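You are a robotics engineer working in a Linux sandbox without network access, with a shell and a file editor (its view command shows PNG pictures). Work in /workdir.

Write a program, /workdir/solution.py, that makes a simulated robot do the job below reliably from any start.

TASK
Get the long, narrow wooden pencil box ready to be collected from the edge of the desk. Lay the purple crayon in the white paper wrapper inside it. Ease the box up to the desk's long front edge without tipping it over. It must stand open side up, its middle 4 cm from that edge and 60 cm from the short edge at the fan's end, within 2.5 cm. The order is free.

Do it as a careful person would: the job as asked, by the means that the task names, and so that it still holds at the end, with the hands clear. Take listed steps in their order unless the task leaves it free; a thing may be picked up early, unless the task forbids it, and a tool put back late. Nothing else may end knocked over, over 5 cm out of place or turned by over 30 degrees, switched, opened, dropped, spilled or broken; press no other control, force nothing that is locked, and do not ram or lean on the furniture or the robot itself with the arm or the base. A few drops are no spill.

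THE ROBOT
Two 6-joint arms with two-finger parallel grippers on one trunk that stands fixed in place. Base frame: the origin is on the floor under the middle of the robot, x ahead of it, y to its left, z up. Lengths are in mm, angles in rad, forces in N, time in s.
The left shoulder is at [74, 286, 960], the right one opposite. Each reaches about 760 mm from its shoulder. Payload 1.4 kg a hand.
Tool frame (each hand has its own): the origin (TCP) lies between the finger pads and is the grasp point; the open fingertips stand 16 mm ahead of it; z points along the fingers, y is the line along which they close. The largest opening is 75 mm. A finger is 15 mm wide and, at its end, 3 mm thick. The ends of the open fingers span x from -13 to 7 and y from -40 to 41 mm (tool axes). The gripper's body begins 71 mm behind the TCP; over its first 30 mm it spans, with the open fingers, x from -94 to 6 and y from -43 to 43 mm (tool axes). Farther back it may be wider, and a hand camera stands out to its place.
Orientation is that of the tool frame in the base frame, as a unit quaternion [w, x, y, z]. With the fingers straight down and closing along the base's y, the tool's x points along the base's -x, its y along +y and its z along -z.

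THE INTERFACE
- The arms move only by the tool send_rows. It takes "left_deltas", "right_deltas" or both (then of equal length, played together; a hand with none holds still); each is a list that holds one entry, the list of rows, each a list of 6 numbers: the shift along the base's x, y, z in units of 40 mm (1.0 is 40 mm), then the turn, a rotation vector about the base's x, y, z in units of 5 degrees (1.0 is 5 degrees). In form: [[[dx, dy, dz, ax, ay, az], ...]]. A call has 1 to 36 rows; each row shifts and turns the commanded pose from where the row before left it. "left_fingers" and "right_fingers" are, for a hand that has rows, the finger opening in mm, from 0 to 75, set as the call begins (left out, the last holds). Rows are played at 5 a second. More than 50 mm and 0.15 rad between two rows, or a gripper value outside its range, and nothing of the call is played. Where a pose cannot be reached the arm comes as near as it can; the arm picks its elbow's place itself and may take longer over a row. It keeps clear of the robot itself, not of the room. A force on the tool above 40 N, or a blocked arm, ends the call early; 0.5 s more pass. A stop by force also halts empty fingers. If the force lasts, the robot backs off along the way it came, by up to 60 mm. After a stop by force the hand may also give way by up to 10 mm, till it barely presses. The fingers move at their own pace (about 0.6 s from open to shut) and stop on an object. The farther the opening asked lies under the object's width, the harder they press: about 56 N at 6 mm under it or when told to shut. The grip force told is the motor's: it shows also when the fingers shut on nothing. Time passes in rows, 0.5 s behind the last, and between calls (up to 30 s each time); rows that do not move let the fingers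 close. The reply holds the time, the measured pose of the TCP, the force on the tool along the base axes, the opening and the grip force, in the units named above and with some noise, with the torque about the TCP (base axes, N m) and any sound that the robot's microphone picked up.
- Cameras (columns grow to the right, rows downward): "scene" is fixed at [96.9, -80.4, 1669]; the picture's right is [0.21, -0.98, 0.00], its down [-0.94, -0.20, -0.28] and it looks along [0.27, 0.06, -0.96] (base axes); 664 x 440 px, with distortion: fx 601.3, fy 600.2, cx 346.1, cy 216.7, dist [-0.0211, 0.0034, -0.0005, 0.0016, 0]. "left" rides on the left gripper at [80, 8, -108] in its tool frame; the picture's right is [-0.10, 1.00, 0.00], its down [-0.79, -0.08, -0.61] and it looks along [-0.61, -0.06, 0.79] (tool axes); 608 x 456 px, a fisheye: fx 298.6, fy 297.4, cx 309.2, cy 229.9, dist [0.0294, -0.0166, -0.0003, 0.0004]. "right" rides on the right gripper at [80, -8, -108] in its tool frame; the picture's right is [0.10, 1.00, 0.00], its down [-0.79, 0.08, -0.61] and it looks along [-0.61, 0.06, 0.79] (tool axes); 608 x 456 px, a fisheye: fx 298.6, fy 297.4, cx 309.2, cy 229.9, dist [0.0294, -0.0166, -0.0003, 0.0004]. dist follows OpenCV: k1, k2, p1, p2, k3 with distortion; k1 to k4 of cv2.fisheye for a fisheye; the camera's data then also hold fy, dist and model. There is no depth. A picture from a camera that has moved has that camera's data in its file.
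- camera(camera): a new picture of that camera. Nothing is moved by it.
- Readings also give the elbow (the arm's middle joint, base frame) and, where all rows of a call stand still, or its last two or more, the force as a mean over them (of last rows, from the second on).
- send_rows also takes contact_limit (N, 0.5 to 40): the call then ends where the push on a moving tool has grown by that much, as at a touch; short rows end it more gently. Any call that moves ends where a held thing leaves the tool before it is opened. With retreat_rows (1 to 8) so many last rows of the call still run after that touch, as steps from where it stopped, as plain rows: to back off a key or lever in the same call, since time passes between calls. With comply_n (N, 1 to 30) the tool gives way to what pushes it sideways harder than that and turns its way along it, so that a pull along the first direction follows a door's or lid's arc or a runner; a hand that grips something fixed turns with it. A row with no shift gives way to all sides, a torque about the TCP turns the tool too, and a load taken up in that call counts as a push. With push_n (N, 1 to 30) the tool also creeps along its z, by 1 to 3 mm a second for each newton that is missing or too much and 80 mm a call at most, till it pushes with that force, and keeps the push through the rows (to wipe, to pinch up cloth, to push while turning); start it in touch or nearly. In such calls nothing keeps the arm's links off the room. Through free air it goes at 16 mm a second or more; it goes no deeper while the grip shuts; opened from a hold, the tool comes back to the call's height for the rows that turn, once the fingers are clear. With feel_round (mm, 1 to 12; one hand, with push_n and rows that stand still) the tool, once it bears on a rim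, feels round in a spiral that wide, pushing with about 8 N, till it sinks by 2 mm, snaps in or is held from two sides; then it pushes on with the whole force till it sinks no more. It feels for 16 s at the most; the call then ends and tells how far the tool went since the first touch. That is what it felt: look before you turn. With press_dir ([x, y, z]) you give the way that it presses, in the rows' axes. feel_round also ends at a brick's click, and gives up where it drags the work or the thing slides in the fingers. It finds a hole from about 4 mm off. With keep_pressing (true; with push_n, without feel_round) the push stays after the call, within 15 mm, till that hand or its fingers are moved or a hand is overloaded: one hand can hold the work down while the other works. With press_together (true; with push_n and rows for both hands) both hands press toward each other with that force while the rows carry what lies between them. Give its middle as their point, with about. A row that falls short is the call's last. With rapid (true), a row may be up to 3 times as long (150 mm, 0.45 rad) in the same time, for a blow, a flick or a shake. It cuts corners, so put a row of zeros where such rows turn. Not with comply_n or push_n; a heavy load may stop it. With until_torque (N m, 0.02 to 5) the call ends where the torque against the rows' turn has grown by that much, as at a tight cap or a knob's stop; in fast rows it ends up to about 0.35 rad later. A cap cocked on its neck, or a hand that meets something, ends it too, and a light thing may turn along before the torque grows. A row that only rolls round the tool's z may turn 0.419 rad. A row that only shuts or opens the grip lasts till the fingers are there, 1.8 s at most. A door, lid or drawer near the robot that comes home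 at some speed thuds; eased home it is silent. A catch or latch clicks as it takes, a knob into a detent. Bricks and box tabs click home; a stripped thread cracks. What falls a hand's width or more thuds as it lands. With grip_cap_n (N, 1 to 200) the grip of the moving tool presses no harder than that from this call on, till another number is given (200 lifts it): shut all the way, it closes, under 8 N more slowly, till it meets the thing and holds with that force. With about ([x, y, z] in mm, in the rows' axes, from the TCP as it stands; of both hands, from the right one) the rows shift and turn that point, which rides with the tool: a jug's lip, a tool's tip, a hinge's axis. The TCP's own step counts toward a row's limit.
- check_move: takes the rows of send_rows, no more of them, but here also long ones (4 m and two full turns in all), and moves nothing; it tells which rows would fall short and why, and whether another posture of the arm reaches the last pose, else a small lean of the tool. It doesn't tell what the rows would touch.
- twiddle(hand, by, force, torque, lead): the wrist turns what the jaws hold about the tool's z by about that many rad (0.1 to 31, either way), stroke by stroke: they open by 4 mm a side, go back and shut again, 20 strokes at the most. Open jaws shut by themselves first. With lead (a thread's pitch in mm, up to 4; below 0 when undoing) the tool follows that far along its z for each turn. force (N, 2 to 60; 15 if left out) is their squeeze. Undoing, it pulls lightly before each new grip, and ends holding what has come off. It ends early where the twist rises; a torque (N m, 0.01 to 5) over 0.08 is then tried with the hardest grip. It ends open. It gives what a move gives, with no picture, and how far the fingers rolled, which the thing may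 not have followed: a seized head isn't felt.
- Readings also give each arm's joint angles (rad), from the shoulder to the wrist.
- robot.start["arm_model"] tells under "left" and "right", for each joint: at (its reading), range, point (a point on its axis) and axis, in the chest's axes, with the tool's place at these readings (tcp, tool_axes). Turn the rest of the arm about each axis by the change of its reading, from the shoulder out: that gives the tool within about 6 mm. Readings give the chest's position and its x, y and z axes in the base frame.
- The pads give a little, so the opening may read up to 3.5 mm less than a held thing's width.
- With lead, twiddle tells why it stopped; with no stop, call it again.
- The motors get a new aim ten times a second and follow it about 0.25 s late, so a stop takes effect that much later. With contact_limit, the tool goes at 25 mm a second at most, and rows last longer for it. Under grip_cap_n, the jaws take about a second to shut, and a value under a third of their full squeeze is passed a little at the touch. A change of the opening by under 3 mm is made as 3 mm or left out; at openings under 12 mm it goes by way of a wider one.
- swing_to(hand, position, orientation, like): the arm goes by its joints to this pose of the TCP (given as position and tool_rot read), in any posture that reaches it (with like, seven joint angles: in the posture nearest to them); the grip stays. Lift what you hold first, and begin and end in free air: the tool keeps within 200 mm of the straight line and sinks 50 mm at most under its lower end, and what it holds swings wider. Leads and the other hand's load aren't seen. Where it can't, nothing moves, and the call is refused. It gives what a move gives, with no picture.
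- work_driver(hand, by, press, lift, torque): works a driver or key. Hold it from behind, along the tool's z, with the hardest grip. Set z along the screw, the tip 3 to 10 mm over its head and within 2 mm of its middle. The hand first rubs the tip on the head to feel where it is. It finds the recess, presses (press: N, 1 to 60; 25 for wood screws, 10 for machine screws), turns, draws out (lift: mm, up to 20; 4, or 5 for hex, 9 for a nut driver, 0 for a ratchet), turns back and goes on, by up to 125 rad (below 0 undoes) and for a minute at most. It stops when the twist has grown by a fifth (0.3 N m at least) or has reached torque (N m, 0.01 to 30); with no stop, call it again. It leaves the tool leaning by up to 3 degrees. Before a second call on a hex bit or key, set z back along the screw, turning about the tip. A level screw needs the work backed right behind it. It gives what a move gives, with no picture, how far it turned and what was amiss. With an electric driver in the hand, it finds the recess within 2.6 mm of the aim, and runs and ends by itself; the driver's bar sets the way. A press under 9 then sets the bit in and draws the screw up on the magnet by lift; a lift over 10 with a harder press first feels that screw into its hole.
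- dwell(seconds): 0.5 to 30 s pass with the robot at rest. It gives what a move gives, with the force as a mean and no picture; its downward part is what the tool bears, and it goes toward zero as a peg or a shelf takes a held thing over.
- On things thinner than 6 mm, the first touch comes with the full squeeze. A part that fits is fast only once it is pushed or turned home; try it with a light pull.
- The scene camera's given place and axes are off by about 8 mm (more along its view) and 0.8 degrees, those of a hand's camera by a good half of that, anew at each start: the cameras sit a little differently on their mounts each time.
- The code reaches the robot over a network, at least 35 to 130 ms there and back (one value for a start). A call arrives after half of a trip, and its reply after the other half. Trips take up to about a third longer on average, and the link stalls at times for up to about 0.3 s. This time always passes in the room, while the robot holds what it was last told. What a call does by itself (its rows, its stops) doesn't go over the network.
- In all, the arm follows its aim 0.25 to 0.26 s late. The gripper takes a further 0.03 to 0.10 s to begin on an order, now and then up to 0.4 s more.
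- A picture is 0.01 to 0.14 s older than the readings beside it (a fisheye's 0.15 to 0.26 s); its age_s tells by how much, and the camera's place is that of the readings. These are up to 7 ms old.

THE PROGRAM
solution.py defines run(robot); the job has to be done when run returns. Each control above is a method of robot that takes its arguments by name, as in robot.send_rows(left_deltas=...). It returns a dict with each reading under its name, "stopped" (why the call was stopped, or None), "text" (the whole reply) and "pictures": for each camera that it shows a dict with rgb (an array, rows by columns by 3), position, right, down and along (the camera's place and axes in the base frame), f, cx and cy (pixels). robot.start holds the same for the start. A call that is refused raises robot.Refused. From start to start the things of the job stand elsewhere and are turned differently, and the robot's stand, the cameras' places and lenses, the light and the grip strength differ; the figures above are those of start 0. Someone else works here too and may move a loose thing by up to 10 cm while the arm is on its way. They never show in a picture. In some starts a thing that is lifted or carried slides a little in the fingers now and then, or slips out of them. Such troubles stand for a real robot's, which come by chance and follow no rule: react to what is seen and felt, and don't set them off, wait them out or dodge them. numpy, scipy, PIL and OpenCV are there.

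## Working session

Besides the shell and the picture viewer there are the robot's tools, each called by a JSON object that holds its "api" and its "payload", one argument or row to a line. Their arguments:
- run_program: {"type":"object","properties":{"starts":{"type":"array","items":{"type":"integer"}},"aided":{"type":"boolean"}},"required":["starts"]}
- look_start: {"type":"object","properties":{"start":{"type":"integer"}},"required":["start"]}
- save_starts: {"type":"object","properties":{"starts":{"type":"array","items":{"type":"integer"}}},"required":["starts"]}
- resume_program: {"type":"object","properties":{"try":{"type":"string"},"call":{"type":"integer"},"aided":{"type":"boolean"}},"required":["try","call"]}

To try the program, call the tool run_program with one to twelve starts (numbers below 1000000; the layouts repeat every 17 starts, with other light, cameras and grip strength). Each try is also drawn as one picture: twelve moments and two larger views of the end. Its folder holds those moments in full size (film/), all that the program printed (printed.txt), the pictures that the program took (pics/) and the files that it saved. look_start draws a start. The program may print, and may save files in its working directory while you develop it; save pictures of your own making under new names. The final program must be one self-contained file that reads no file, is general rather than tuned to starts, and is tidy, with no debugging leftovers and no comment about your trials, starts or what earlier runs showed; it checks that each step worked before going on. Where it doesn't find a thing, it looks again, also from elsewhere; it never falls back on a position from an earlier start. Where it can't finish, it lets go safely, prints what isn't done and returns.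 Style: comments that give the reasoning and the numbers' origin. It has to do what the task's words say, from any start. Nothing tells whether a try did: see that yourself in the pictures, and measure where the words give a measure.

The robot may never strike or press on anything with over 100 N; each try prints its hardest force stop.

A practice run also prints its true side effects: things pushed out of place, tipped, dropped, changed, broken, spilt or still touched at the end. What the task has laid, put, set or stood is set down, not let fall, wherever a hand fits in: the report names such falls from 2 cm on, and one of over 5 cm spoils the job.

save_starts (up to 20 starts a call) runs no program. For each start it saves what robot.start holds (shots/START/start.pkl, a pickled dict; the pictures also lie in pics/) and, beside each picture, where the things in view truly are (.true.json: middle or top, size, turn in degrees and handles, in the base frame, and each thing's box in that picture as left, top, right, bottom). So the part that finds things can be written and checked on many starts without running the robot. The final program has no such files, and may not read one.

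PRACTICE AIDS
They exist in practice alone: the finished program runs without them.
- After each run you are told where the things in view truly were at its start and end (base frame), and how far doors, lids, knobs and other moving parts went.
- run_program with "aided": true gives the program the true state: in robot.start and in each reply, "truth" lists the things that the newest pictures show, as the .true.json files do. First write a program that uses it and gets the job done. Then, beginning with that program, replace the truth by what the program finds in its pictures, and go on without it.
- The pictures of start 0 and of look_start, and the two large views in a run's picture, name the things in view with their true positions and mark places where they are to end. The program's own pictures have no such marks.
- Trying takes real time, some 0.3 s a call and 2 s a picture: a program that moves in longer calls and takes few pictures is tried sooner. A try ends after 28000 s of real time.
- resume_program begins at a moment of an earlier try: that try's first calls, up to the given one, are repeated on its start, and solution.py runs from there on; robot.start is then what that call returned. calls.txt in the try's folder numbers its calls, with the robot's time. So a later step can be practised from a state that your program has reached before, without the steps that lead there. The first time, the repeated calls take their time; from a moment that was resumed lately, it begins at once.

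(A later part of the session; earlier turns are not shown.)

```bash
cd /workdir; cat dev/main.py
```

```text
"""Lay the purple crayon in the pencil box and ease the box to the desk's front edge.

The arms' readings are off by millimetres and degrees, so all places are measured in one frame,
that of the fixed scene camera.  Its picture of the desk is the "chart".  Each picture from a
hand is matched to the wood grain in the chart, which tells where that hand truly is.

Lengths are in mm, angles in rad, forces in N.
"""
import copy
from collections import namedtuple

import cv2
import numpy as np
from scipy.ndimage import map_coordinates
from scipy.spatial.transform import Rotation

# The task's measures: the box's middle from the front edge and from the short edge.
FROM_FRONT, FROM_END = 40.0, 600.0
# The task allows 25 mm.  The edges are measured to about 10 mm, so the box gets 8 of the rest.
CLOSE_ENOUGH = 8.0

# Sizes of the furniture and of the two things.
DESK_Z = 760.0
BOX_LENGTH, BOX_WIDTH, BOX_HEIGHT, BOX_WALL = 200.0, 60.0, 30.0, 4.0
CRAYON_LENGTH, CRAYON_WIDTH = 92.0, 8.0

# The hand, from the robot's description (tool axes).
TIP = np.array([0.0, 0.0, 16.0])
CAMERA = np.array([80.0, 0.0, -108.0])
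WIDE = 75.0
STILL = [0] * 6
# A finger's outline as its own camera sees it; y counts outward from the pad.
FINGER = np.array([[-45, 0.9, -30.4], [-5.4, 0.1, 16], [6.3, 0.2, 16], [6.6, 2.7, 16],
                   [6.4, 7.6, -11], [6.4, 24.3, -51], [9, 23.1, -62.7]])

# Heights of the fingertips above the desk.
HOVER = 95.0  # the whole crayon shows past the fingers, and tall things pass below them
SKIM = 43.0   # over the box's rim, yet a crayon that slips out falls less than 5 cm
CRAYON_OPENING = 30.0
# Light grips are plenty for a few grams of wax and a thin-walled box.
CRAYON_GRIP, BOX_GRIP = 20.0, 15.0
BUMP = 10.0   # more than the joints' friction shows as force on the way down
TOUCH = 2.0   # a press is reckoned without that friction, so it can be this light

# Weights on log (red, green, blue): yellower than the reddish desk means a thing lies there.
YELLOW = np.float32([-0.6, 1, -0.4])
GREEN, BLUE, PURPLE = np.float32([[0, 1, 0], [0, 0, 1], [0, -1, 1]])

Thing = namedtuple("Thing", "centre heading length width")


class Setback(Exception):
    """A step did not work; the job goes on from a new look at the desk."""


# ---------------------------------------------------------------- geometry

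def rot(vector):
    return Rotation.from_rotvec(vector).as_matrix()


def unit(angle):
    return np.array([np.cos(angle), np.sin(angle)])


def frame(angle):
    """Rows: the direction of this angle and the one to its left."""
    return np.array([unit(angle), unit(angle + np.pi / 2)])


def wrap(angle, period=2 * np.pi):
    return (angle + period / 2) % period - period / 2


def above(place, height):
    return np.array([place[0], place[1], DESK_Z + height])


def attitude(heading, pitch=0.0, roll=0.0):
    """Tool axes with the fingers down and the camera facing along heading.

    Pitch swings the fingertips forward, roll swings them to the left.
    """
    angles = np.stack(np.broadcast_arrays(heading, roll, -np.asarray(pitch)), -1)
    return Rotation.from_euler("ZXY", angles).as_matrix() @ np.diag([-1.0, 1, -1])


def angles_of(axes):
    heading, roll, dip = Rotation.from_matrix(axes @ np.diag([-1.0, 1, -1])).as_euler("ZXY")
    return np.array([heading, -dip, roll])


def angle_between(axes, other):
    return Rotation.from_matrix(axes @ other.T).magnitude()


def outline(thing):
    """Points along both long sides of a thing."""
    steps = [[a * thing.length, b * thing.width] for a in np.linspace(-0.5, 0.5, 7)
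             for b in (-0.5, 0.5)]
    return thing.centre + np.array(steps) @ frame(thing.heading)


def gaps(points, thing):
    """How far each point lies outside the thing's footprint; below 0 within it."""
    local = np.abs((points - thing.centre) @ frame(thing.heading).T)
    return (local - [thing.length / 2, thing.width / 2]).max(-1)


def lies_in(crayon, box):
    # The wall's thickness serves as the allowance for error.
    return gaps(outline(crayon), box).max() < 1


# ---------------------------------------------------------------- pictures

def blur(image, sigma):
    return cv2.GaussianBlur(image, (0, 0), sigma)


class Grid:
    """A level raster whose columns run along a heading and whose rows run to its left."""

    def __init__(self, centre, heading, half_length, half_width, step):
        self.centre, self.heading, self.step = np.array(centre[:2], float), heading, step
        self.along = step * np.arange(-round(half_length / step), round(half_length / step) + 1)
        self.across = step * np.arange(-round(half_width / step), round(half_width / step) + 1)

    def place(self, row, column):
        local = np.stack([self.along[column], self.across[row]], -1)
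        return self.centre + local @ frame(self.heading)

    def points(self, z):
        places = self.place(*np.indices((len(self.across), len(self.along))))
        return np.dstack([places, np.full(places.shape[:2], z)])


class View:
    """A picture with its camera's pose."""

    def __init__(self, picture):
        self.lens = picture
        self.rgb = picture["rgb"].astype(np.float32)
        self.free = np.ones(self.rgb.shape[:2], np.float32)
        self.position = np.array(picture["position"], float)
        axes = np.array([picture[name] for name in ("right", "down", "along")]).T
        self.axes = Rotation.from_matrix(axes).as_matrix()

    @property
    def height(self):
        return self.position[2] - DESK_Z

    def moved(self, shift, turn=np.eye(3)):
        other = copy.copy(self)
        other.position, other.axes = self.position + shift, turn @ self.axes
        return other

    def project(self, points):
        """Pixels of these points by OpenCV's lens models; far outside where the lens ends."""
        x, y, z = np.moveaxis((points - self.position) @ self.axes, -1, 0)
        k = self.lens["dist"]
        if self.lens["model"] == "fisheye":
            r = np.hypot(x, y) + 1e-9
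            t = np.arctan2(r, z)
            s = t * np.polyval([k[3], k[2], k[1], k[0], 1], t * t) / r
            a, b, seen = x * s, y * s, t < np.radians(59.5)  # the image circle's rim
        else:
            x, y = x / np.maximum(z, 1), y / np.maximum(z, 1)
            r2 = x * x + y * y
            s = np.polyval([k[4], k[1], k[0], 1], r2)
            a = x * s + 2 * k[2] * x * y + k[3] * (r2 + 2 * x * x)
            b = y * s + 2 * k[3] * x * y + k[2] * (r2 + 2 * y * y)
            seen = r2 < 1.5
        pixels = np.stack([self.lens["cx"] + self.lens["f"] * a,
                           self.lens["cy"] + self.lens["fy"] * b], -1)
        return np.where(seen[..., None], pixels, -1000.0)

    def flatten(self, grid, z):
        """The plane at z seen from straight above, and where it is in view.

        The colours are logarithms, so their differences ignore brightness and colour cast.
        """
        pixels = self.project(grid.points(z)).astype(np.float32)
        cell = grid.step * self.lens["f"] / (self.position[2] - z)
        rgb = cv2.remap(blur(self.rgb, 0.3 * max(cell, 1)), pixels, None, cv2.INTER_LINEAR)
        return np.log(rgb + 10), cv2.remap(self.free, pixels, None, cv2.INTER_LINEAR) > 0.99

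    def layers(self, grid, near):
        """Two masks of the flattened desk: its bare wood, and what lies on it."""
        sample, free = self.flatten(Grid(near, 0, 200, 200, 5), DESK_Z)
        hues = (sample @ YELLOW)[free & (sample[..., 0] > sample[..., 2] + 0.15)]
        wood = np.percentile(hues, 25) if hues.size else np.inf
        image, free = self.flatten(grid, DESK_Z)
        # The grain's own hue varies by less than 0.1; the 8 mm border takes in shadows.
        covered = free & (blur(image @ YELLOW, 4 / grid.step) > wood + 0.11)
        border = np.ones((2 * int(8 / grid.step) + 1,) * 2, np.uint8)
        covered = cv2.dilate(covered.astype(np.uint8), border) > 0
        return free & ~covered, free & covered


def detail(image, mask, fine=0.8, coarse=4):
    """The texture between two scales (in cells) at even contrast; 0 outside the mask."""
    weight = mask.astype(np.float32)[..., None]

    def mean(sigma):
        return blur(image * weight, sigma) / (blur(weight, sigma)[..., None] + 1e-4)

    texture = (mean(fine) - mean(coarse)) * weight
    return texture / np.sqrt(blur((texture ** 2).mean(2), 2 * coarse) + 1e-4)[..., None]


# ---------------------------------------------------------------- where a hand truly is

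def finger_outline(opening, side):
    return FINGER * [1, side, 1] + [0, side * opening / 2, 0]


def mount_error(view, tcp, axes, opening):
    """How the camera sits off its stated place (tool axes), and how clearly that shows.

    The fingers' outline is shifted until the wood outside it is brighter or redder all along.
    """
    logs = blur(np.log(view.rgb + 20), 1.0)
    cues = (logs[..., 0] / 0.5, (logs[..., 0] - logs[..., 2]) / 0.35)
    points, normals = [], []
    for side in (1, -1):
        corners = tcp + finger_outline(opening, side)[:6] @ axes.T
        corners[0] = (corners[0] + corners[1]) / 2
        edges = np.diff(corners, axis=0)
        on_edges = corners[:-1] + np.linspace(0.1, 0.9, 6)[:, None, None] * edges
        tangent = view.project(on_edges + 0.01 * edges) - view.project(on_edges)
        tangent /= np.linalg.norm(tangent, axis=-1, keepdims=True)
        points.append(on_edges.reshape(-1, 3))
        normals.append((side * tangent[..., ::-1] * [1, -1]).reshape(-1, 2))
    points, normals = np.vstack(points), np.vstack(normals)

    error = np.zeros(3)
    # The mounts are off by up to about 10 mm; a coarse raster first, then a fine one.
    for reach, step, gap in ((14, 1.4, 2.5), (2.7, 0.3, 1.2)):
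        span = np.arange(-reach, reach + step / 2, step)
        trials = error + np.stack(np.meshgrid(span, span, span), -1).reshape(-1, 3)
        pixels = view.project(points - trials[:, None] @ axes.T)
        outer, inner = ((pixels + s * gap * normals).T[::-1] for s in (1, -1))
        steps = [map_coordinates(cue, outer, order=1) - map_coordinates(cue, inner, order=1)
                 for cue in cues]
        contrast = np.tanh(np.max(steps, 0)).mean(0)
        error = trials[contrast.argmax()]
    return error, contrast.max()


def mask_hand(view, tcp, axes, opening):
    """Strike the fingers and the gripper's body out of a hand's picture."""
    hidden = np.zeros(view.free.shape, np.uint8)
    for side in (1, -1):
        root = [[-40, side * (opening / 2 + 24), -66], [-60, side * opening / 2, -60]]
        corners = tcp + np.vstack([finger_outline(opening, side), root]) @ axes.T
        cv2.fillPoly(hidden, [view.project(corners).round().astype(np.int32)], 1)
    # The body fills the middle half of the picture below the fingers' roots.
    width = hidden.shape[1]
    hidden[int(view.project(tcp + axes @ [9, 0, -62])[1]):, width // 4:-width // 4] = 1
    view.free = 1 - cv2.dilate(hidden, np.ones((9, 9), np.uint8)).astype(np.float32)


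def match_patches(view, chart, box, step, reach):
    """Points of the chart, each with a table of how well its patch fits the view around it."""
    half, margin = 12, int(reach / step)
    # Beyond this range one pixel covers more than 5 mm of the desk.
    radius = min(np.sqrt(5 * view.height * view.lens["f"]), 750)
    grid = Grid(view.position, 0, radius + reach, radius + reach, step)
    wood, covered = chart.layers(grid, box.centre)
    seen_wood, seen_covered = view.layers(grid, box.centre)
    from_box = gaps(grid.points(0)[..., :2], box)
    # Each layer is matched at its own height; cloth and paper lie about 4 mm above the wood.
    layers = [(0, wood & (from_box > 15), seen_wood)]
    if view.height > 280:
        # A far view shows too little of the grain to fix the place along it.
        layers.append((4, covered & (from_box > 25), seen_covered))
    centres = range(half + margin, len(grid.along) - half - margin, half)
    points, tables = [], []
    for height, known_mask, seen_mask in layers:
        known = detail(chart.flatten(grid, DESK_Z + height)[0], known_mask)
        seen = detail(view.flatten(grid, DESK_Z + height)[0], seen_mask)
        pairs = ((seen, known), ((seen ** 2).sum(2), known_mask.astype(np.float32)),
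                 (seen_mask.astype(np.float32), (known ** 2).sum(2)))
        for row, column in ((r, c) for r in centres for c in centres):
            patch, window = (np.s_[row - n:row + n + 1, column - n:column + n + 1]
                             for n in (half, half + margin))
            point = above(grid.place(row, column), height)
            share = min(seen_mask[patch].mean(), known_mask[patch].mean())
            if share < 0.25 or np.linalg.norm(point - view.position) > radius:
                continue
            # Correlation over the cells that both have, lest it favour more overlap.
            both, first, second = (cv2.matchTemplate(a[window], b[patch], cv2.TM_CCORR)
                                   for a, b in pairs)
            fit = both / np.sqrt(np.maximum(first * second, (0.15 * known[patch].size) ** 2))
            fit = cv2.resize(fit, None, fx=3, fy=3, interpolation=cv2.INTER_CUBIC)
            points.append(point)
            tables.append(share * np.maximum(fit, 0) ** 2)
    return np.array(points), np.array(tables)


def register(view, chart, box, doubt):
    """Correct a hand camera's pose so that its view of the desk agrees with the chart.

    doubt scales the expected error, at 1 some 14 mm and 3 degrees on each axis.  Also gives the
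    patches' mean fit.  Grain repeats itself, so a whole cloud of poses is bred towards the best.
    """
    spread = doubt * np.repeat([14, 0.055], 3)
    drift, rng = np.zeros(6), np.random.default_rng(0)
    for step, reach, width, crowd in ((5, 120 * doubt, 1.3, 1500), (3, 36, 0.4, 400),
                                      (2, 24, 0.3, 400)):
        points, tables = match_patches(view, chart, box, step, reach)
        if len(points) < 6:
            continue
        middle = (tables.shape[1] - 1) / 2

        def fits(changes):
            # Where a camera changed like this sees each point, as drawn by the unchanged one.
            rays = (points - view.position - changes[:, None, :3]) @ rot(changes[:, 3:])
            drop = (points - view.position)[:, 2:]
            drawn = view.position + rays * drop / np.minimum(rays[..., 2:], -1)
            cells = (drawn - points) * 3 / step + middle
            which = np.broadcast_to(np.arange(len(points)), cells.shape[:2])
            return map_coordinates(tables, [which, cells[..., 1], cells[..., 0]], order=1).sum(1)

        cloud = rng.normal(size=(10 * crowd, 6)) * spread * width
        for generation in range(30):
            cost = 0.5 * (((cloud + drift) / spread) ** 2).sum(1) - fits(cloud)
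            best = cloud[np.argsort(cost)[:crowd // 8]]
            a, b, c = best[rng.integers(len(best), size=(3, crowd))]
< truncated lines 332-759 >
...------------------ the job

class Job:
    def __init__(self, robot):
        self.robot = robot
        self.arms = [Arm(robot, side) for side in ("left", "right")]
        self.chart = self.lift = self.goal = self.inward = self.box = self.crayon = None
        self.blocked = []  # places where the fingers came down on something

    # ---- looking

    def take_stock(self):
        """With both hands out of the way, find the box and the crayon anew."""
        for arm in self.arms:
            arm.park()
        picture = self.robot.camera(camera="scene")["pictures"]["scene"]
        self.chart = View(picture).moved([0, 0, self.lift or 0])
        # All that the arms can reach lies within this circle.
        reach = (np.array([370.0, 50.0]), 400)
        # The box is first sought lying as it did before, or along the desk.
        along = self.box.heading if self.box else across_grain(self.chart, reach[0]) + np.pi / 2
        box = find_box(self.chart, *reach, along, 0.6) or find_box(self.chart, *reach, None, 0.5)
        if box and self.lift is None:
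            self.lift = chart_lift(self.chart, box)
            self.chart = self.chart.moved([0, 0, self.lift])
            box = find_box(self.chart, box.centre, 15, box.heading)
        self.box, self.crayon = box, find_crayon(self.chart, *reach)
        if not (self.box and self.crayon):
            self.look_around(reach)

    def look_around(self, reach):
        """Search with the hands' cameras, which see behind what hides things from above."""
        left, right = self.arms
        for arm, place, heading in ((left, (330, 130), -1.0), (left, (270, 330), -1.3),
                                    (left, (380, 250), 0.0), (right, (340, -130), 0.8),
                                    (right, (380, -200), 0.0)):
            try:
                arm.move(above(place, 170), attitude(heading), within=30)
                view = arm.look(self.chart, self.box or Thing(reach[0], 0, 0, 0))
                self.box = self.box or find_box(view, *reach, None, 0.55)
                self.crayon = self.crayon or find_crayon(view, *reach)
            except Setback as setback:
                print("While searching:", setback)
            arm.park()
            if self.box and self.crayon:
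                return
        raise Setback("the " + ("crayon" if self.box else "box") + " is nowhere to be seen")

    def survey(self):
        """Measure the goal with the right hand's camera; the scene camera misses the corner."""
        arm, near = self.arms[1], self.box.centre
        inward = across_grain(self.chart, near)
        # From 330 mm up, a view takes in both the box and the corner.  The first ones stand
        # well back; once the corner is known, views from over the edge measure it better.
        rough_views = [near + offset @ frame(inward) for offset in
                       ([-320, -250], [-380, -350], [-260, -400], [-380, -150])]
        close_views = [[-120, -210], [-120, -160], [-170, -260], [-200, -190], [-220, -230]]
        rough, goals = None, []
        while rough_views and close_views:
            eye = rough_views.pop(0) if rough is None else rough + close_views.pop(0) @ frame(inward)
            try:
                self.aim_camera(arm, eye, inward)
                goal, inward = measure_goal(arm.look(self.chart, self.box), self.chart, near, inward)
            except Setback as setback:
                print("While measuring:", setback)
                continue
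            if rough is None:
                rough, rough_views = goal, [eye]
                continue
            goals.append(goal)
            middle = np.median(goals, 0)
            agreeing = [goal for goal in goals if np.linalg.norm(goal - middle) < 8]
            if len(agreeing) >= 3 or (len(agreeing) == 2 and not close_views):
                self.goal, self.inward = np.mean(agreeing, 0), inward
                return
        raise Setback("the desk's edges could not be measured")

    @staticmethod
    def aim_camera(arm, eye, inward):
        """Bring a camera 330 mm over a place, or as near to it as the arm comfortably gets."""
        axes = attitude(inward, np.radians(10))
        # Standing back costs less accuracy than standing to one side.
        retreats = np.mgrid[-300:1:20, -240:241:30].reshape(2, -1).T
        retreats = retreats[np.argsort(np.linalg.norm(retreats * [1, 1.8], axis=1))]
        tips = np.array([above(place, 330) for place in eye + retreats @ frame(inward)])
        tips += axes @ (TIP - CAMERA)
        room = arm.chain.room(tips - arm.shift, np.tile(arm.turn.T @ axes, (len(tips), 1, 1)))
        arm.move(tips[np.argmax(room > 0.08)], axes, within=30)

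    # ---- planning

    def offsets(self, thing, other, opening, alongs, sideways):
        """(cost, offset) of the spots where the fingers fit round a thing, best first."""
        spots = []
        for offset in (np.array([a, s], float) for a in alongs for s in sideways):
            room = finger_room(thing, offset, opening, other) if other else np.inf
            failures = sum(np.linalg.norm(spot_on(thing, offset) - place) < 12
                           for place in self.blocked)
            if room > 0:
                spots.append((np.abs(offset) @ [0.003, 0.025] + 0.06 * max(10 - room, 0)
                              + failures, offset))
        return sorted(spots, key=lambda spot: spot[0])

    def crayon_offsets(self):
        # 28 mm along keeps the pads on the wrapper; 7 mm aside leaves a pad 4 mm from it.
        return self.offsets(self.crayon, self.box, CRAYON_OPENING,
                            (0, -14, 14, -28, 28), (0, -4, 4, -7, 7))

    def plan_crayon(self, arms):
        """An arm, its stances for taking and for laying the crayon, and where to lay it."""
        grip = self.crayon_offsets()[0][1]
        place, plans = spot_on(self.crayon, grip), []
        forward = np.cos(STANCES[:, 0])
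        for arm in arms:
            take = arm.strain(place, stance_tools(self.crayon)) + LEANING
            for along in (-24, 0, 24):
                offset = np.array([along, 0])
                lay = arm.strain(spot_on(self.box, offset), stance_tools(self.box)) + LEANING
                # Short of the box's middle, the camera still sees the end behind the fingers.
                cost = take[:, None] + lay + 0.006 * along * forward
                # The box has 50 mm to spare at either end; 20 of them are kept for errors.
                cost[np.abs(along - grip[0] * np.outer(forward, forward)) > 30] = np.inf
                # The crayon stays level only if the pitch is the same for both.
                cost[STANCES[:, None, 1] != STANCES[:, 1]] = np.inf
                plans += [(cost[i, j], arm, STANCES[i], STANCES[j], offset)
                          for i, j in np.argwhere(np.isfinite(cost))]
        refused = set()
        for _, arm, take, lay, offset in sorted(plans, key=lambda plan: plan[0]):
            stops = [(place, stance_tools(self.crayon, take)),
                     (spot_on(self.box, offset), stance_tools(self.box, lay))]
            for spot, axes in stops:
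                key = (arm.side, *spot, *axes.ravel())
                if key in refused or not arm.can_follow([(above(spot, h), axes) for h in (HOVER, 0)]):
                    refused.add(key)
                    break
            else:
                return arm, take, lay, offset
        raise Setback("no arm reaches both the crayon and the box")

    def plan_slide(self, arms, target, crayon):
        """An arm, its stance and its spot on the box that serve from here to the target."""
        plans = []
        for price, offset in self.offsets(self.box, crayon, WIDE, (0, -35, 35, -70, 70), (0,)):
            for arm in arms:
                cost = price + LEANING + sum(arm.strain(spot_on(box, offset), stance_tools(box))
                                             for box in (self.box, target))
                plans += [(cost[i], arm, STANCES[i], offset) for i in np.flatnonzero(cost < np.inf)]
        for _, arm, stance, offset in sorted(plans, key=lambda plan: plan[0])[:20]:
            path = [(above(spot_on(box, offset), height), stance_tools(box, stance)) for box, height
                    in ((self.box, HOVER), (self.box, 0), (target, 0), (target, HOVER))]
            if arm.can_follow(path):
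                return arm, stance, offset
        raise Setback("no arm reaches both the box and its goal")

    # ---- handling

    def line_up(self, arm, find, thing, offset, stance, within):
        """Steer the fingertips over a spot of a thing by sight; gives the thing as last seen."""
        for _ in range(6):
            arm.creep(above(spot_on(thing, offset), SKIM), stance_tools(thing, stance), 30, within)
            view = arm.look(self.chart, self.box)
            # With a load the hand follows a thing that was moved; empty, it starts afresh.
            stray = 130 if arm.holding else 25
            seen = find(view, thing.centre, stray + 10)
            if not seen or np.linalg.norm(seen.centre - thing.centre) > stray:
                raise Setback("a thing is no longer where it was")
            thing = follow(thing, seen)
            tip, axes = arm.pose()
            along, aside = frame(thing.heading) @ (tip[:2] - spot_on(thing, offset))
            # Only the miss across the thing is critical.
            if (abs(aside) < within and abs(along) < 8 and abs(arm.height() - SKIM) < 8
                    and angle_between(axes, stance_tools(thing, stance)) < 0.06):
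                return thing
        raise Setback("the hand does not come to rest over the thing")

    def see_box(self, view, centre, radius):
        return find_box(view, centre, radius, self.box.heading)

    def lay_crayon(self):
        arm, take, lay, berth = self.plan_crayon(self.arms)
        crayon, offset = self.crayon, self.crayon_offsets()[0][1]
        arm.move(above(spot_on(crayon, offset), HOVER), stance_tools(crayon, take), within=25)
        # This first close look also tells whether either thing was moved meanwhile.
        view = arm.look(self.chart, self.box)
        seen = find_crayon(view, crayon.centre, 45)
        if not seen:
            raise Setback("the crayon is no longer where it was")
        arm.set_fingers(CRAYON_OPENING)
        crayon = self.line_up(arm, find_crayon, follow(crayon, seen), offset, take, 3.0)

        place, axes = spot_on(crayon, offset), stance_tools(crayon, take)
        # Resting higher than this, a finger stands on the crayon or on a neighbour.
        if arm.touch_down(place, axes, 0) > 6.5:
            self.blocked.append(spot_on(self.crayon, offset))
            raise Setback("the fingers came down on something beside the crayon")
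        arm.grip(CRAYON_WIDTH, CRAYON_GRIP)
        arm.creep(above(place, SKIM), axes)

        try:
            # Halfway, the height is checked again, since the arm's error changes as it goes.
            arm.creep(above((place + spot_on(self.box, berth)) / 2, SKIM),
                      stance_tools(self.box, lay), 40, 6)
            arm.look(self.chart, self.box)
            box = self.line_up(arm, self.see_box, self.box, berth, lay, 4.0)
            if arm.touch_down(spot_on(box, berth), stance_tools(box, lay), BOX_WALL) > 18:
                raise Setback("the crayon came down on the box's rim")
        except Setback:
            if arm.holding:
                # The place it came from is known to be free.
                arm.creep(above(arm.pose()[0], SKIM), arm.pose()[1])
                arm.creep(above(place, SKIM), axes, 40, 6)
            raise
        arm.holding = False
        arm.let_go()

    def slide_box(self, target, crayon=None):
        """Hold the box by its long sides and slide it over the desk, past a crayon if given."""
        target = follow(self.box, target)
        arm, stance, offset = self.plan_slide(self.arms, target, crayon)
        arm.move(above(spot_on(self.box, offset), HOVER), stance_tools(self.box, stance), within=25)
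        seen = self.see_box(arm.look(self.chart, self.box), self.box.centre, 45)
        if not seen:
            raise Setback("the box is no longer where it was")
        box = self.line_up(arm, self.see_box, follow(self.box, seen), offset, stance, 2.5)

        # 10 mm up, the tips clear cloth and paper and still hold most of the wall.
        arm.creep(above(spot_on(box, offset), 10), stance_tools(box, stance))
        if arm.height() > 18:
            self.blocked.append(spot_on(self.box, offset))
            raise Setback("the fingers came down on something beside the box")
        arm.grip(BOX_WIDTH, BOX_GRIP)
        # Along the grain the scene camera knows the box's place better than a close view does.
        slip = self.box.centre - box.centre
        slip *= np.linalg.norm(slip) < 20
        arm.creep(above(spot_on(target, offset) - slip, arm.height()),
                  stance_tools(target, stance), 20, 2.5)
        arm.let_go()

    def make_room(self):
        """Slide the box off a crayon that lies too close to it, but not past its goal line."""
        ahead = unit(self.inward)
        moves = [self.box._replace(centre=self.box.centre + 30 * unit(self.inward + angle))
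                 for angle in np.arange(8) * np.pi / 4]
        moves = [box for box in moves if (box.centre - self.goal) @ ahead > -CLOSE_ENOUGH]
        self.slide_box(max(moves, key=lambda box: gaps(outline(self.crayon), box).mean()),
                       self.crayon)

    def undone(self):
        """What the last look at the desk leaves to be done."""
        left = []
        if not (self.box and self.crayon and lies_in(self.crayon, self.box)):
            left.append("the crayon is not in the box")
        if not self.box or self.goal is None or (
                np.linalg.norm(self.box.centre - self.goal) > CLOSE_ENOUGH):
            left.append("the box is not at its place by the edge")
        return left

    def next_step(self):
        # The crayon goes first: it may lie in the box's way, and the box is safer inland.
        if self.goal is None:
            self.survey()
        elif lies_in(self.crayon, self.box):
            self.slide_box(self.box._replace(centre=self.goal, heading=self.inward + np.pi / 2))
        elif self.crayon_offsets():
            self.lay_crayon()
        else:
            self.make_room()


def run(robot):
    job = Job(robot)
    # Three steps do the job; the rest are for setbacks.  Each is judged by the next look.
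    for steps_left in range(12, -1, -1):
        try:
            job.take_stock()
            if not job.undone() or not steps_left:
                break
            job.next_step()
        except (Setback, robot.Refused) as setback:
            print("Setback:", setback)
    undone = job.undone()
    print("Not done: " + "; ".join(undone) + "." if undone else
          "Done: the crayon lies in the box, and the box stands at its place by the edge.")
```

```bash
cd /workdir/dev; cat wrap.py ed.py res.py show.py common.py; ls /workdir /workdir/runs
```

```text
import time,pickle,numpy as np
exec(compile(open('/workdir/dev/main.py').read(),'main.py','exec'))
_F=open('trace.txt','w');_T={};_L=[];_t0=time.process_time()
def tr(*a): print('%5.1f'%(time.process_time()-_t0),*a,file=_F,flush=True)
def r1(x): return np.round(np.asarray(x,float),1).tolist()
def _upd(r):
    _T.update({t['name']+('T' if 'top' in t else ''):t for t in r.get('truth',[]) or []})
_search=search
def search(view,h,score,size,c,rad,hs,step):
    b=_search(view,h,score,size,c,rad,hs,step)
    if step in(0.7,0.5) and rad>2:
        n='pencil box' if step==0.7 else 'crayon';t=_T.get(n)
        tr('   find',n,'%.2f'%b[0],r1(b[1]),r1(np.degrees(b[2])),'' if not t else 'vs truth %s %.1f'%(r1(b[1]-t['centre'][:2]),np.degrees(wrap(b[2]-np.radians(t['yaw']),np.pi))))
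    return b
_register=register
def register(v,c,n,d):
    w,a=_register(v,c,n,d);tr('   reg doubt',d,'agree %.2f'%a,r1(w.position-v.position),r1(np.degrees(Rotation.from_matrix(w.axes@v.axes.T).as_rotvec())));return w,a
_mount=mount_error
def mount_error(*a):
    m,c=_mount(*a);tr('   mount',r1(m),'%.2f'%c);return m,c
_mg=measure_goal
def measure_goal(v,c,n,i):
    g,i2=_mg(v,c,n,i);s=''
    if 'walnut deskT' in _T:
        d=_T['walnut deskT'];Fm=frame(np.radians(d['yaw']));s='err uv %s cam %s'%(r1(Fm@(g-n+_B[0]-d['top'][:2])+[360,340]),r1(Fm@(v.position[:2]-d['top'][:2])))
    tr('  GOAL',r1(g),r1(np.degrees(i2)),r1(np.degrees(i)),s);return g,i2
_B=[None]
def _wrapm(cls,name,fmt):
    f=getattr(cls,name)
    def g(self,*a,**k):
        try: r=f(self,*a,**k)
        except Exception as e:
            if name in('next_step','take_stock'): tr('EXC',repr(e))
            raise
        s=fmt(self,r,*a,**k)
        if s: tr(s)
        return r
    setattr(cls,name,g)
_rows=Arm.rows
def rows(self,poses,stride): self.aim=poses[-1];return _rows(self,poses,stride)
Arm.rows=rows
def fs(s,r,rows,fingers=None,**k):
    tip,ax=s.pose();m=any(any(x) for x in rows)
    e='aim %s %s err %s %s'%(r1(s.aim[0]-[0,0,760]),r1(np.degrees(angles_of(s.aim[1]))),r1(tip-s.aim[0]),r1(np.degrees(Rotation.from_matrix(ax@s.aim[1].T).as_rotvec()))) if m else 'still h %.1f'%s.height()
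    return ' %s t%.0f n%d %s F%s o%.1f %s'%(s.side[0],s.reading['time'],len(rows),e,r1(s.reading[s.side+'_force']),s.opening,(r or '')[:60])
_wrapm(Arm,'send',lambda *a,**k:'     '+fs(*a,**k))
_wrapm(Arm,'touch_down',lambda s,r,*a:'  touch h %.1f F%s'%(r,r1(s.reading[s.side+'_force'])))
_wrapm(Arm,'grip',lambda s,r,*a:'  grip o %.1f h %.1f'%(s.opening,s.height()))
_wrapm(Arm,'look',lambda s,r,*a:'  look shift %s turn %s h %.1f'%(r1(s.shift),r1(np.degrees(Rotation.from_matrix(s.turn).as_rotvec())),s.height()))
_wrapm(Arm,'can_follow',lambda s,r,*a:'' if r else '  cannot follow '+s.side)
def fstock(s,r):
    if 'pencil box' in _T: _B[0]=np.array(_T['pencil box']['centre'][:2])
    return 'STOCK lift %s %s boxerr %s'%(s.lift,s.undone(),None if s.goal is None else r1(frame(s.inward)@(s.box.centre-s.goal)))
_wrapm(Job,'take_stock',fstock)
_wrapm(Job,'next_step',lambda s,r:'')
_wrapm(Job,'plan_crayon',lambda s,r,*a:'PLAN crayon %s %s %s %s'%(r[0].side,r1(np.degrees(r[1])),r1(np.degrees(r[2])),r[3]))
_wrapm(Job,'plan_slide',lambda s,r,*a:'PLAN slide %s %s %s'%(r[0].side,r1(np.degrees(r[1])),r[2]))
class _R:
    def __init__(s,r): s.r=r;s.start=r.start;s.Refused=r.Refused;s.last=r.start;_upd(r.start)
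    def check_move(s,**k): return s.r.check_move(**k)
    def send_rows(s,**k): s.last=s.r.send_rows(**k);_upd(s.last);return s.last
    def camera(s,camera):
        r=s.r.camera(camera=camera);_upd(r);tr('  pic',len(_L),camera)
        _L.append(dict(cam=camera,pic=r['pictures'][camera],truth=dict(_T),read={k:v for k,v in s.last.items() if k not in('pictures','truth')}));return r
_run=run
def run(robot):
    try: _run(_R(robot))
    finally: pickle.dump(_L,open('log.pkl','wb'))
s=open('/workdir/dev/main.py').read()
def rep(a,b):
    global s
    assert s.count(a)>=1,a
    s=s.replace(a,b)
def between(a,b,new):
    global s
    i=s.index(a);j=s.index(b,i);s=s[:i]+new+s[j:]
def save(): open('/workdir/dev/main.py','w').write(s);compile(s,'m','exec')
import sys,glob,re,pickle,numpy as np
for d in sorted(glob.glob(f'/workdir/runs/{sys.argv[1]}_start*'),key=lambda d:int(d.split('start')[1])):
    T=open(d+'/trace.txt').read().splitlines();print('==',d.split('start')[1])
    g=[l.split('GOAL')[1] for l in T if 'GOAL' in l]
    print('  goal',[re.search(r'uv (\[.*?\])',l).group(1) if 'uv' in l else l.split(']')[0] for l in g])
    print('  ',' | '.join(re.sub(r'\s+',' ',l[6:]).replace('.0,',',').replace('.0]',']') for l in T if re.search('PLAN|EXC|touch|grip|cannot',l)))
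    f=lambda n:[float(l.split(n)[1].split()[0]) for l in T if n in l]
    print('   box',f('find pencil box'),'\n   crayon',f('find crayon'),'\n   agree',f('agree'),T[-1].split('boxerr')[-1],T[-1][:6])
from common import *
L=log(int(sys.argv[2]),sys.argv[1]);n=[int(a) for a in sys.argv[3:]]
ims=[]
for k in n:
    im=L[k]['pic']['rgb'].copy();cv2.putText(im,str(k),(5,25),0,0.8,(0,255,0),2);ims.append(im)
grid(ims,min(3,len(ims)),'m1.png')
import pickle,json,sys,numpy as np,cv2
def load(i): return pickle.load(open(f'/workdir/shots/{i}/start.pkl','rb'))
def truth(i):
    T={}
    for c in ['scene','left','right']:
        for t in json.load(open(f'/workdir/shots/{i}/pics/000_{c}.true.json'))['things']:
            T[t['name']+('T' if 'top' in t else '')]=t
    return T
def project(p,P):
    P=np.asarray(P,float)
    d=P-np.asarray(p['position'])
    x=d@np.asarray(p['right']);y=d@np.asarray(p['down']);z=d@np.asarray(p['along'])
    k=p['dist']
    if p['model']=='fisheye':
        r=np.hypot(x,y)+1e-9;th=np.arctan2(r,z)
        t2=th*th
        td=th*(1+k[0]*t2+k[1]*t2**2+k[2]*t2**3+k[3]*t2**4)
        a=x/r*td;b=y/r*td
        ok=th<1.25
    else:
        zz=np.maximum(z,1e-3);x=x/zz;y=y/zz;r2=x*x+y*y
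        s=1+k[0]*r2+k[1]*r2**2+k[4]*r2**3
        a=x*s+2*k[2]*x*y+k[3]*(r2+2*x*x);b=y*s+k[2]*(r2+2*y*y)+2*k[3]*x*y
        ok=(z>0)&(r2<1.5)
    u=p['cx']+p['f']*a;v=p['cy']+p['fy']*b
    return np.stack([np.where(ok,u,-1e4),np.where(ok,v,-1e4)],-1)
def deskframe(T):
    d=T['walnut deskT'];a=np.radians(d['yaw'])
    return np.array(d['top'][:2]),np.array([np.cos(a),np.sin(a)]),np.array([-np.sin(a),np.cos(a)])
def ortho(p,c,U,V,ur,vr,res,z=760):
    # rows: u descending; cols: v descending
    us=np.arange(ur[1],ur[0],-res);vs=np.arange(vr[1],vr[0],-res)
    vv,uu=np.meshgrid(vs,us)
    P=np.dstack([c[0]+uu*U[0]+vv*V[0],c[1]+uu*U[1]+vv*V[1],np.full(uu.shape,z)])
    q=project(p,P).astype(np.float32)
    return cv2.remap(p['rgb'],q[...,0],q[...,1],cv2.INTER_LINEAR)
import glob
def log(i,run='005'):
    return pickle.load(open(glob.glob(f'/workdir/runs/{run}_start{i}/log.pkl')[0],'rb'))
def get(L,tag,n=0): return [e for e in L if e['tag']==tag][n]
def grid(ims,c,out,rgb=True):
    H=max(i.shape[0] for i in ims);W=max(i.shape[1] for i in ims)
    r=(len(ims)+c-1)//c
    M=np.zeros((r*H,c*W,3),np.uint8)
    for k,im in enumerate(ims):
        if im.ndim==2: im=np.dstack([im]*3)
        M[k//c*H:k//c*H+im.shape[0],k%c*W:k%c*W+im.shape[1]]=np.clip(im,0,255)
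    cv2.imwrite(out,M[:,:,::-1] if rgb else M)
/workdir:
dev
pics
runs
shots
solution.py
start0

/workdir/runs:
002_start2
003_start12
004_start0
005_start0
005_start1
005_start10
005_start11
005_start2
005_start3
005_start4
005_start5
005_start6
005_start7
005_start8
005_start9
006_start0
007_start0
008_start1
008_start10
008_start2
008_start5
008_start6
008_start9
```

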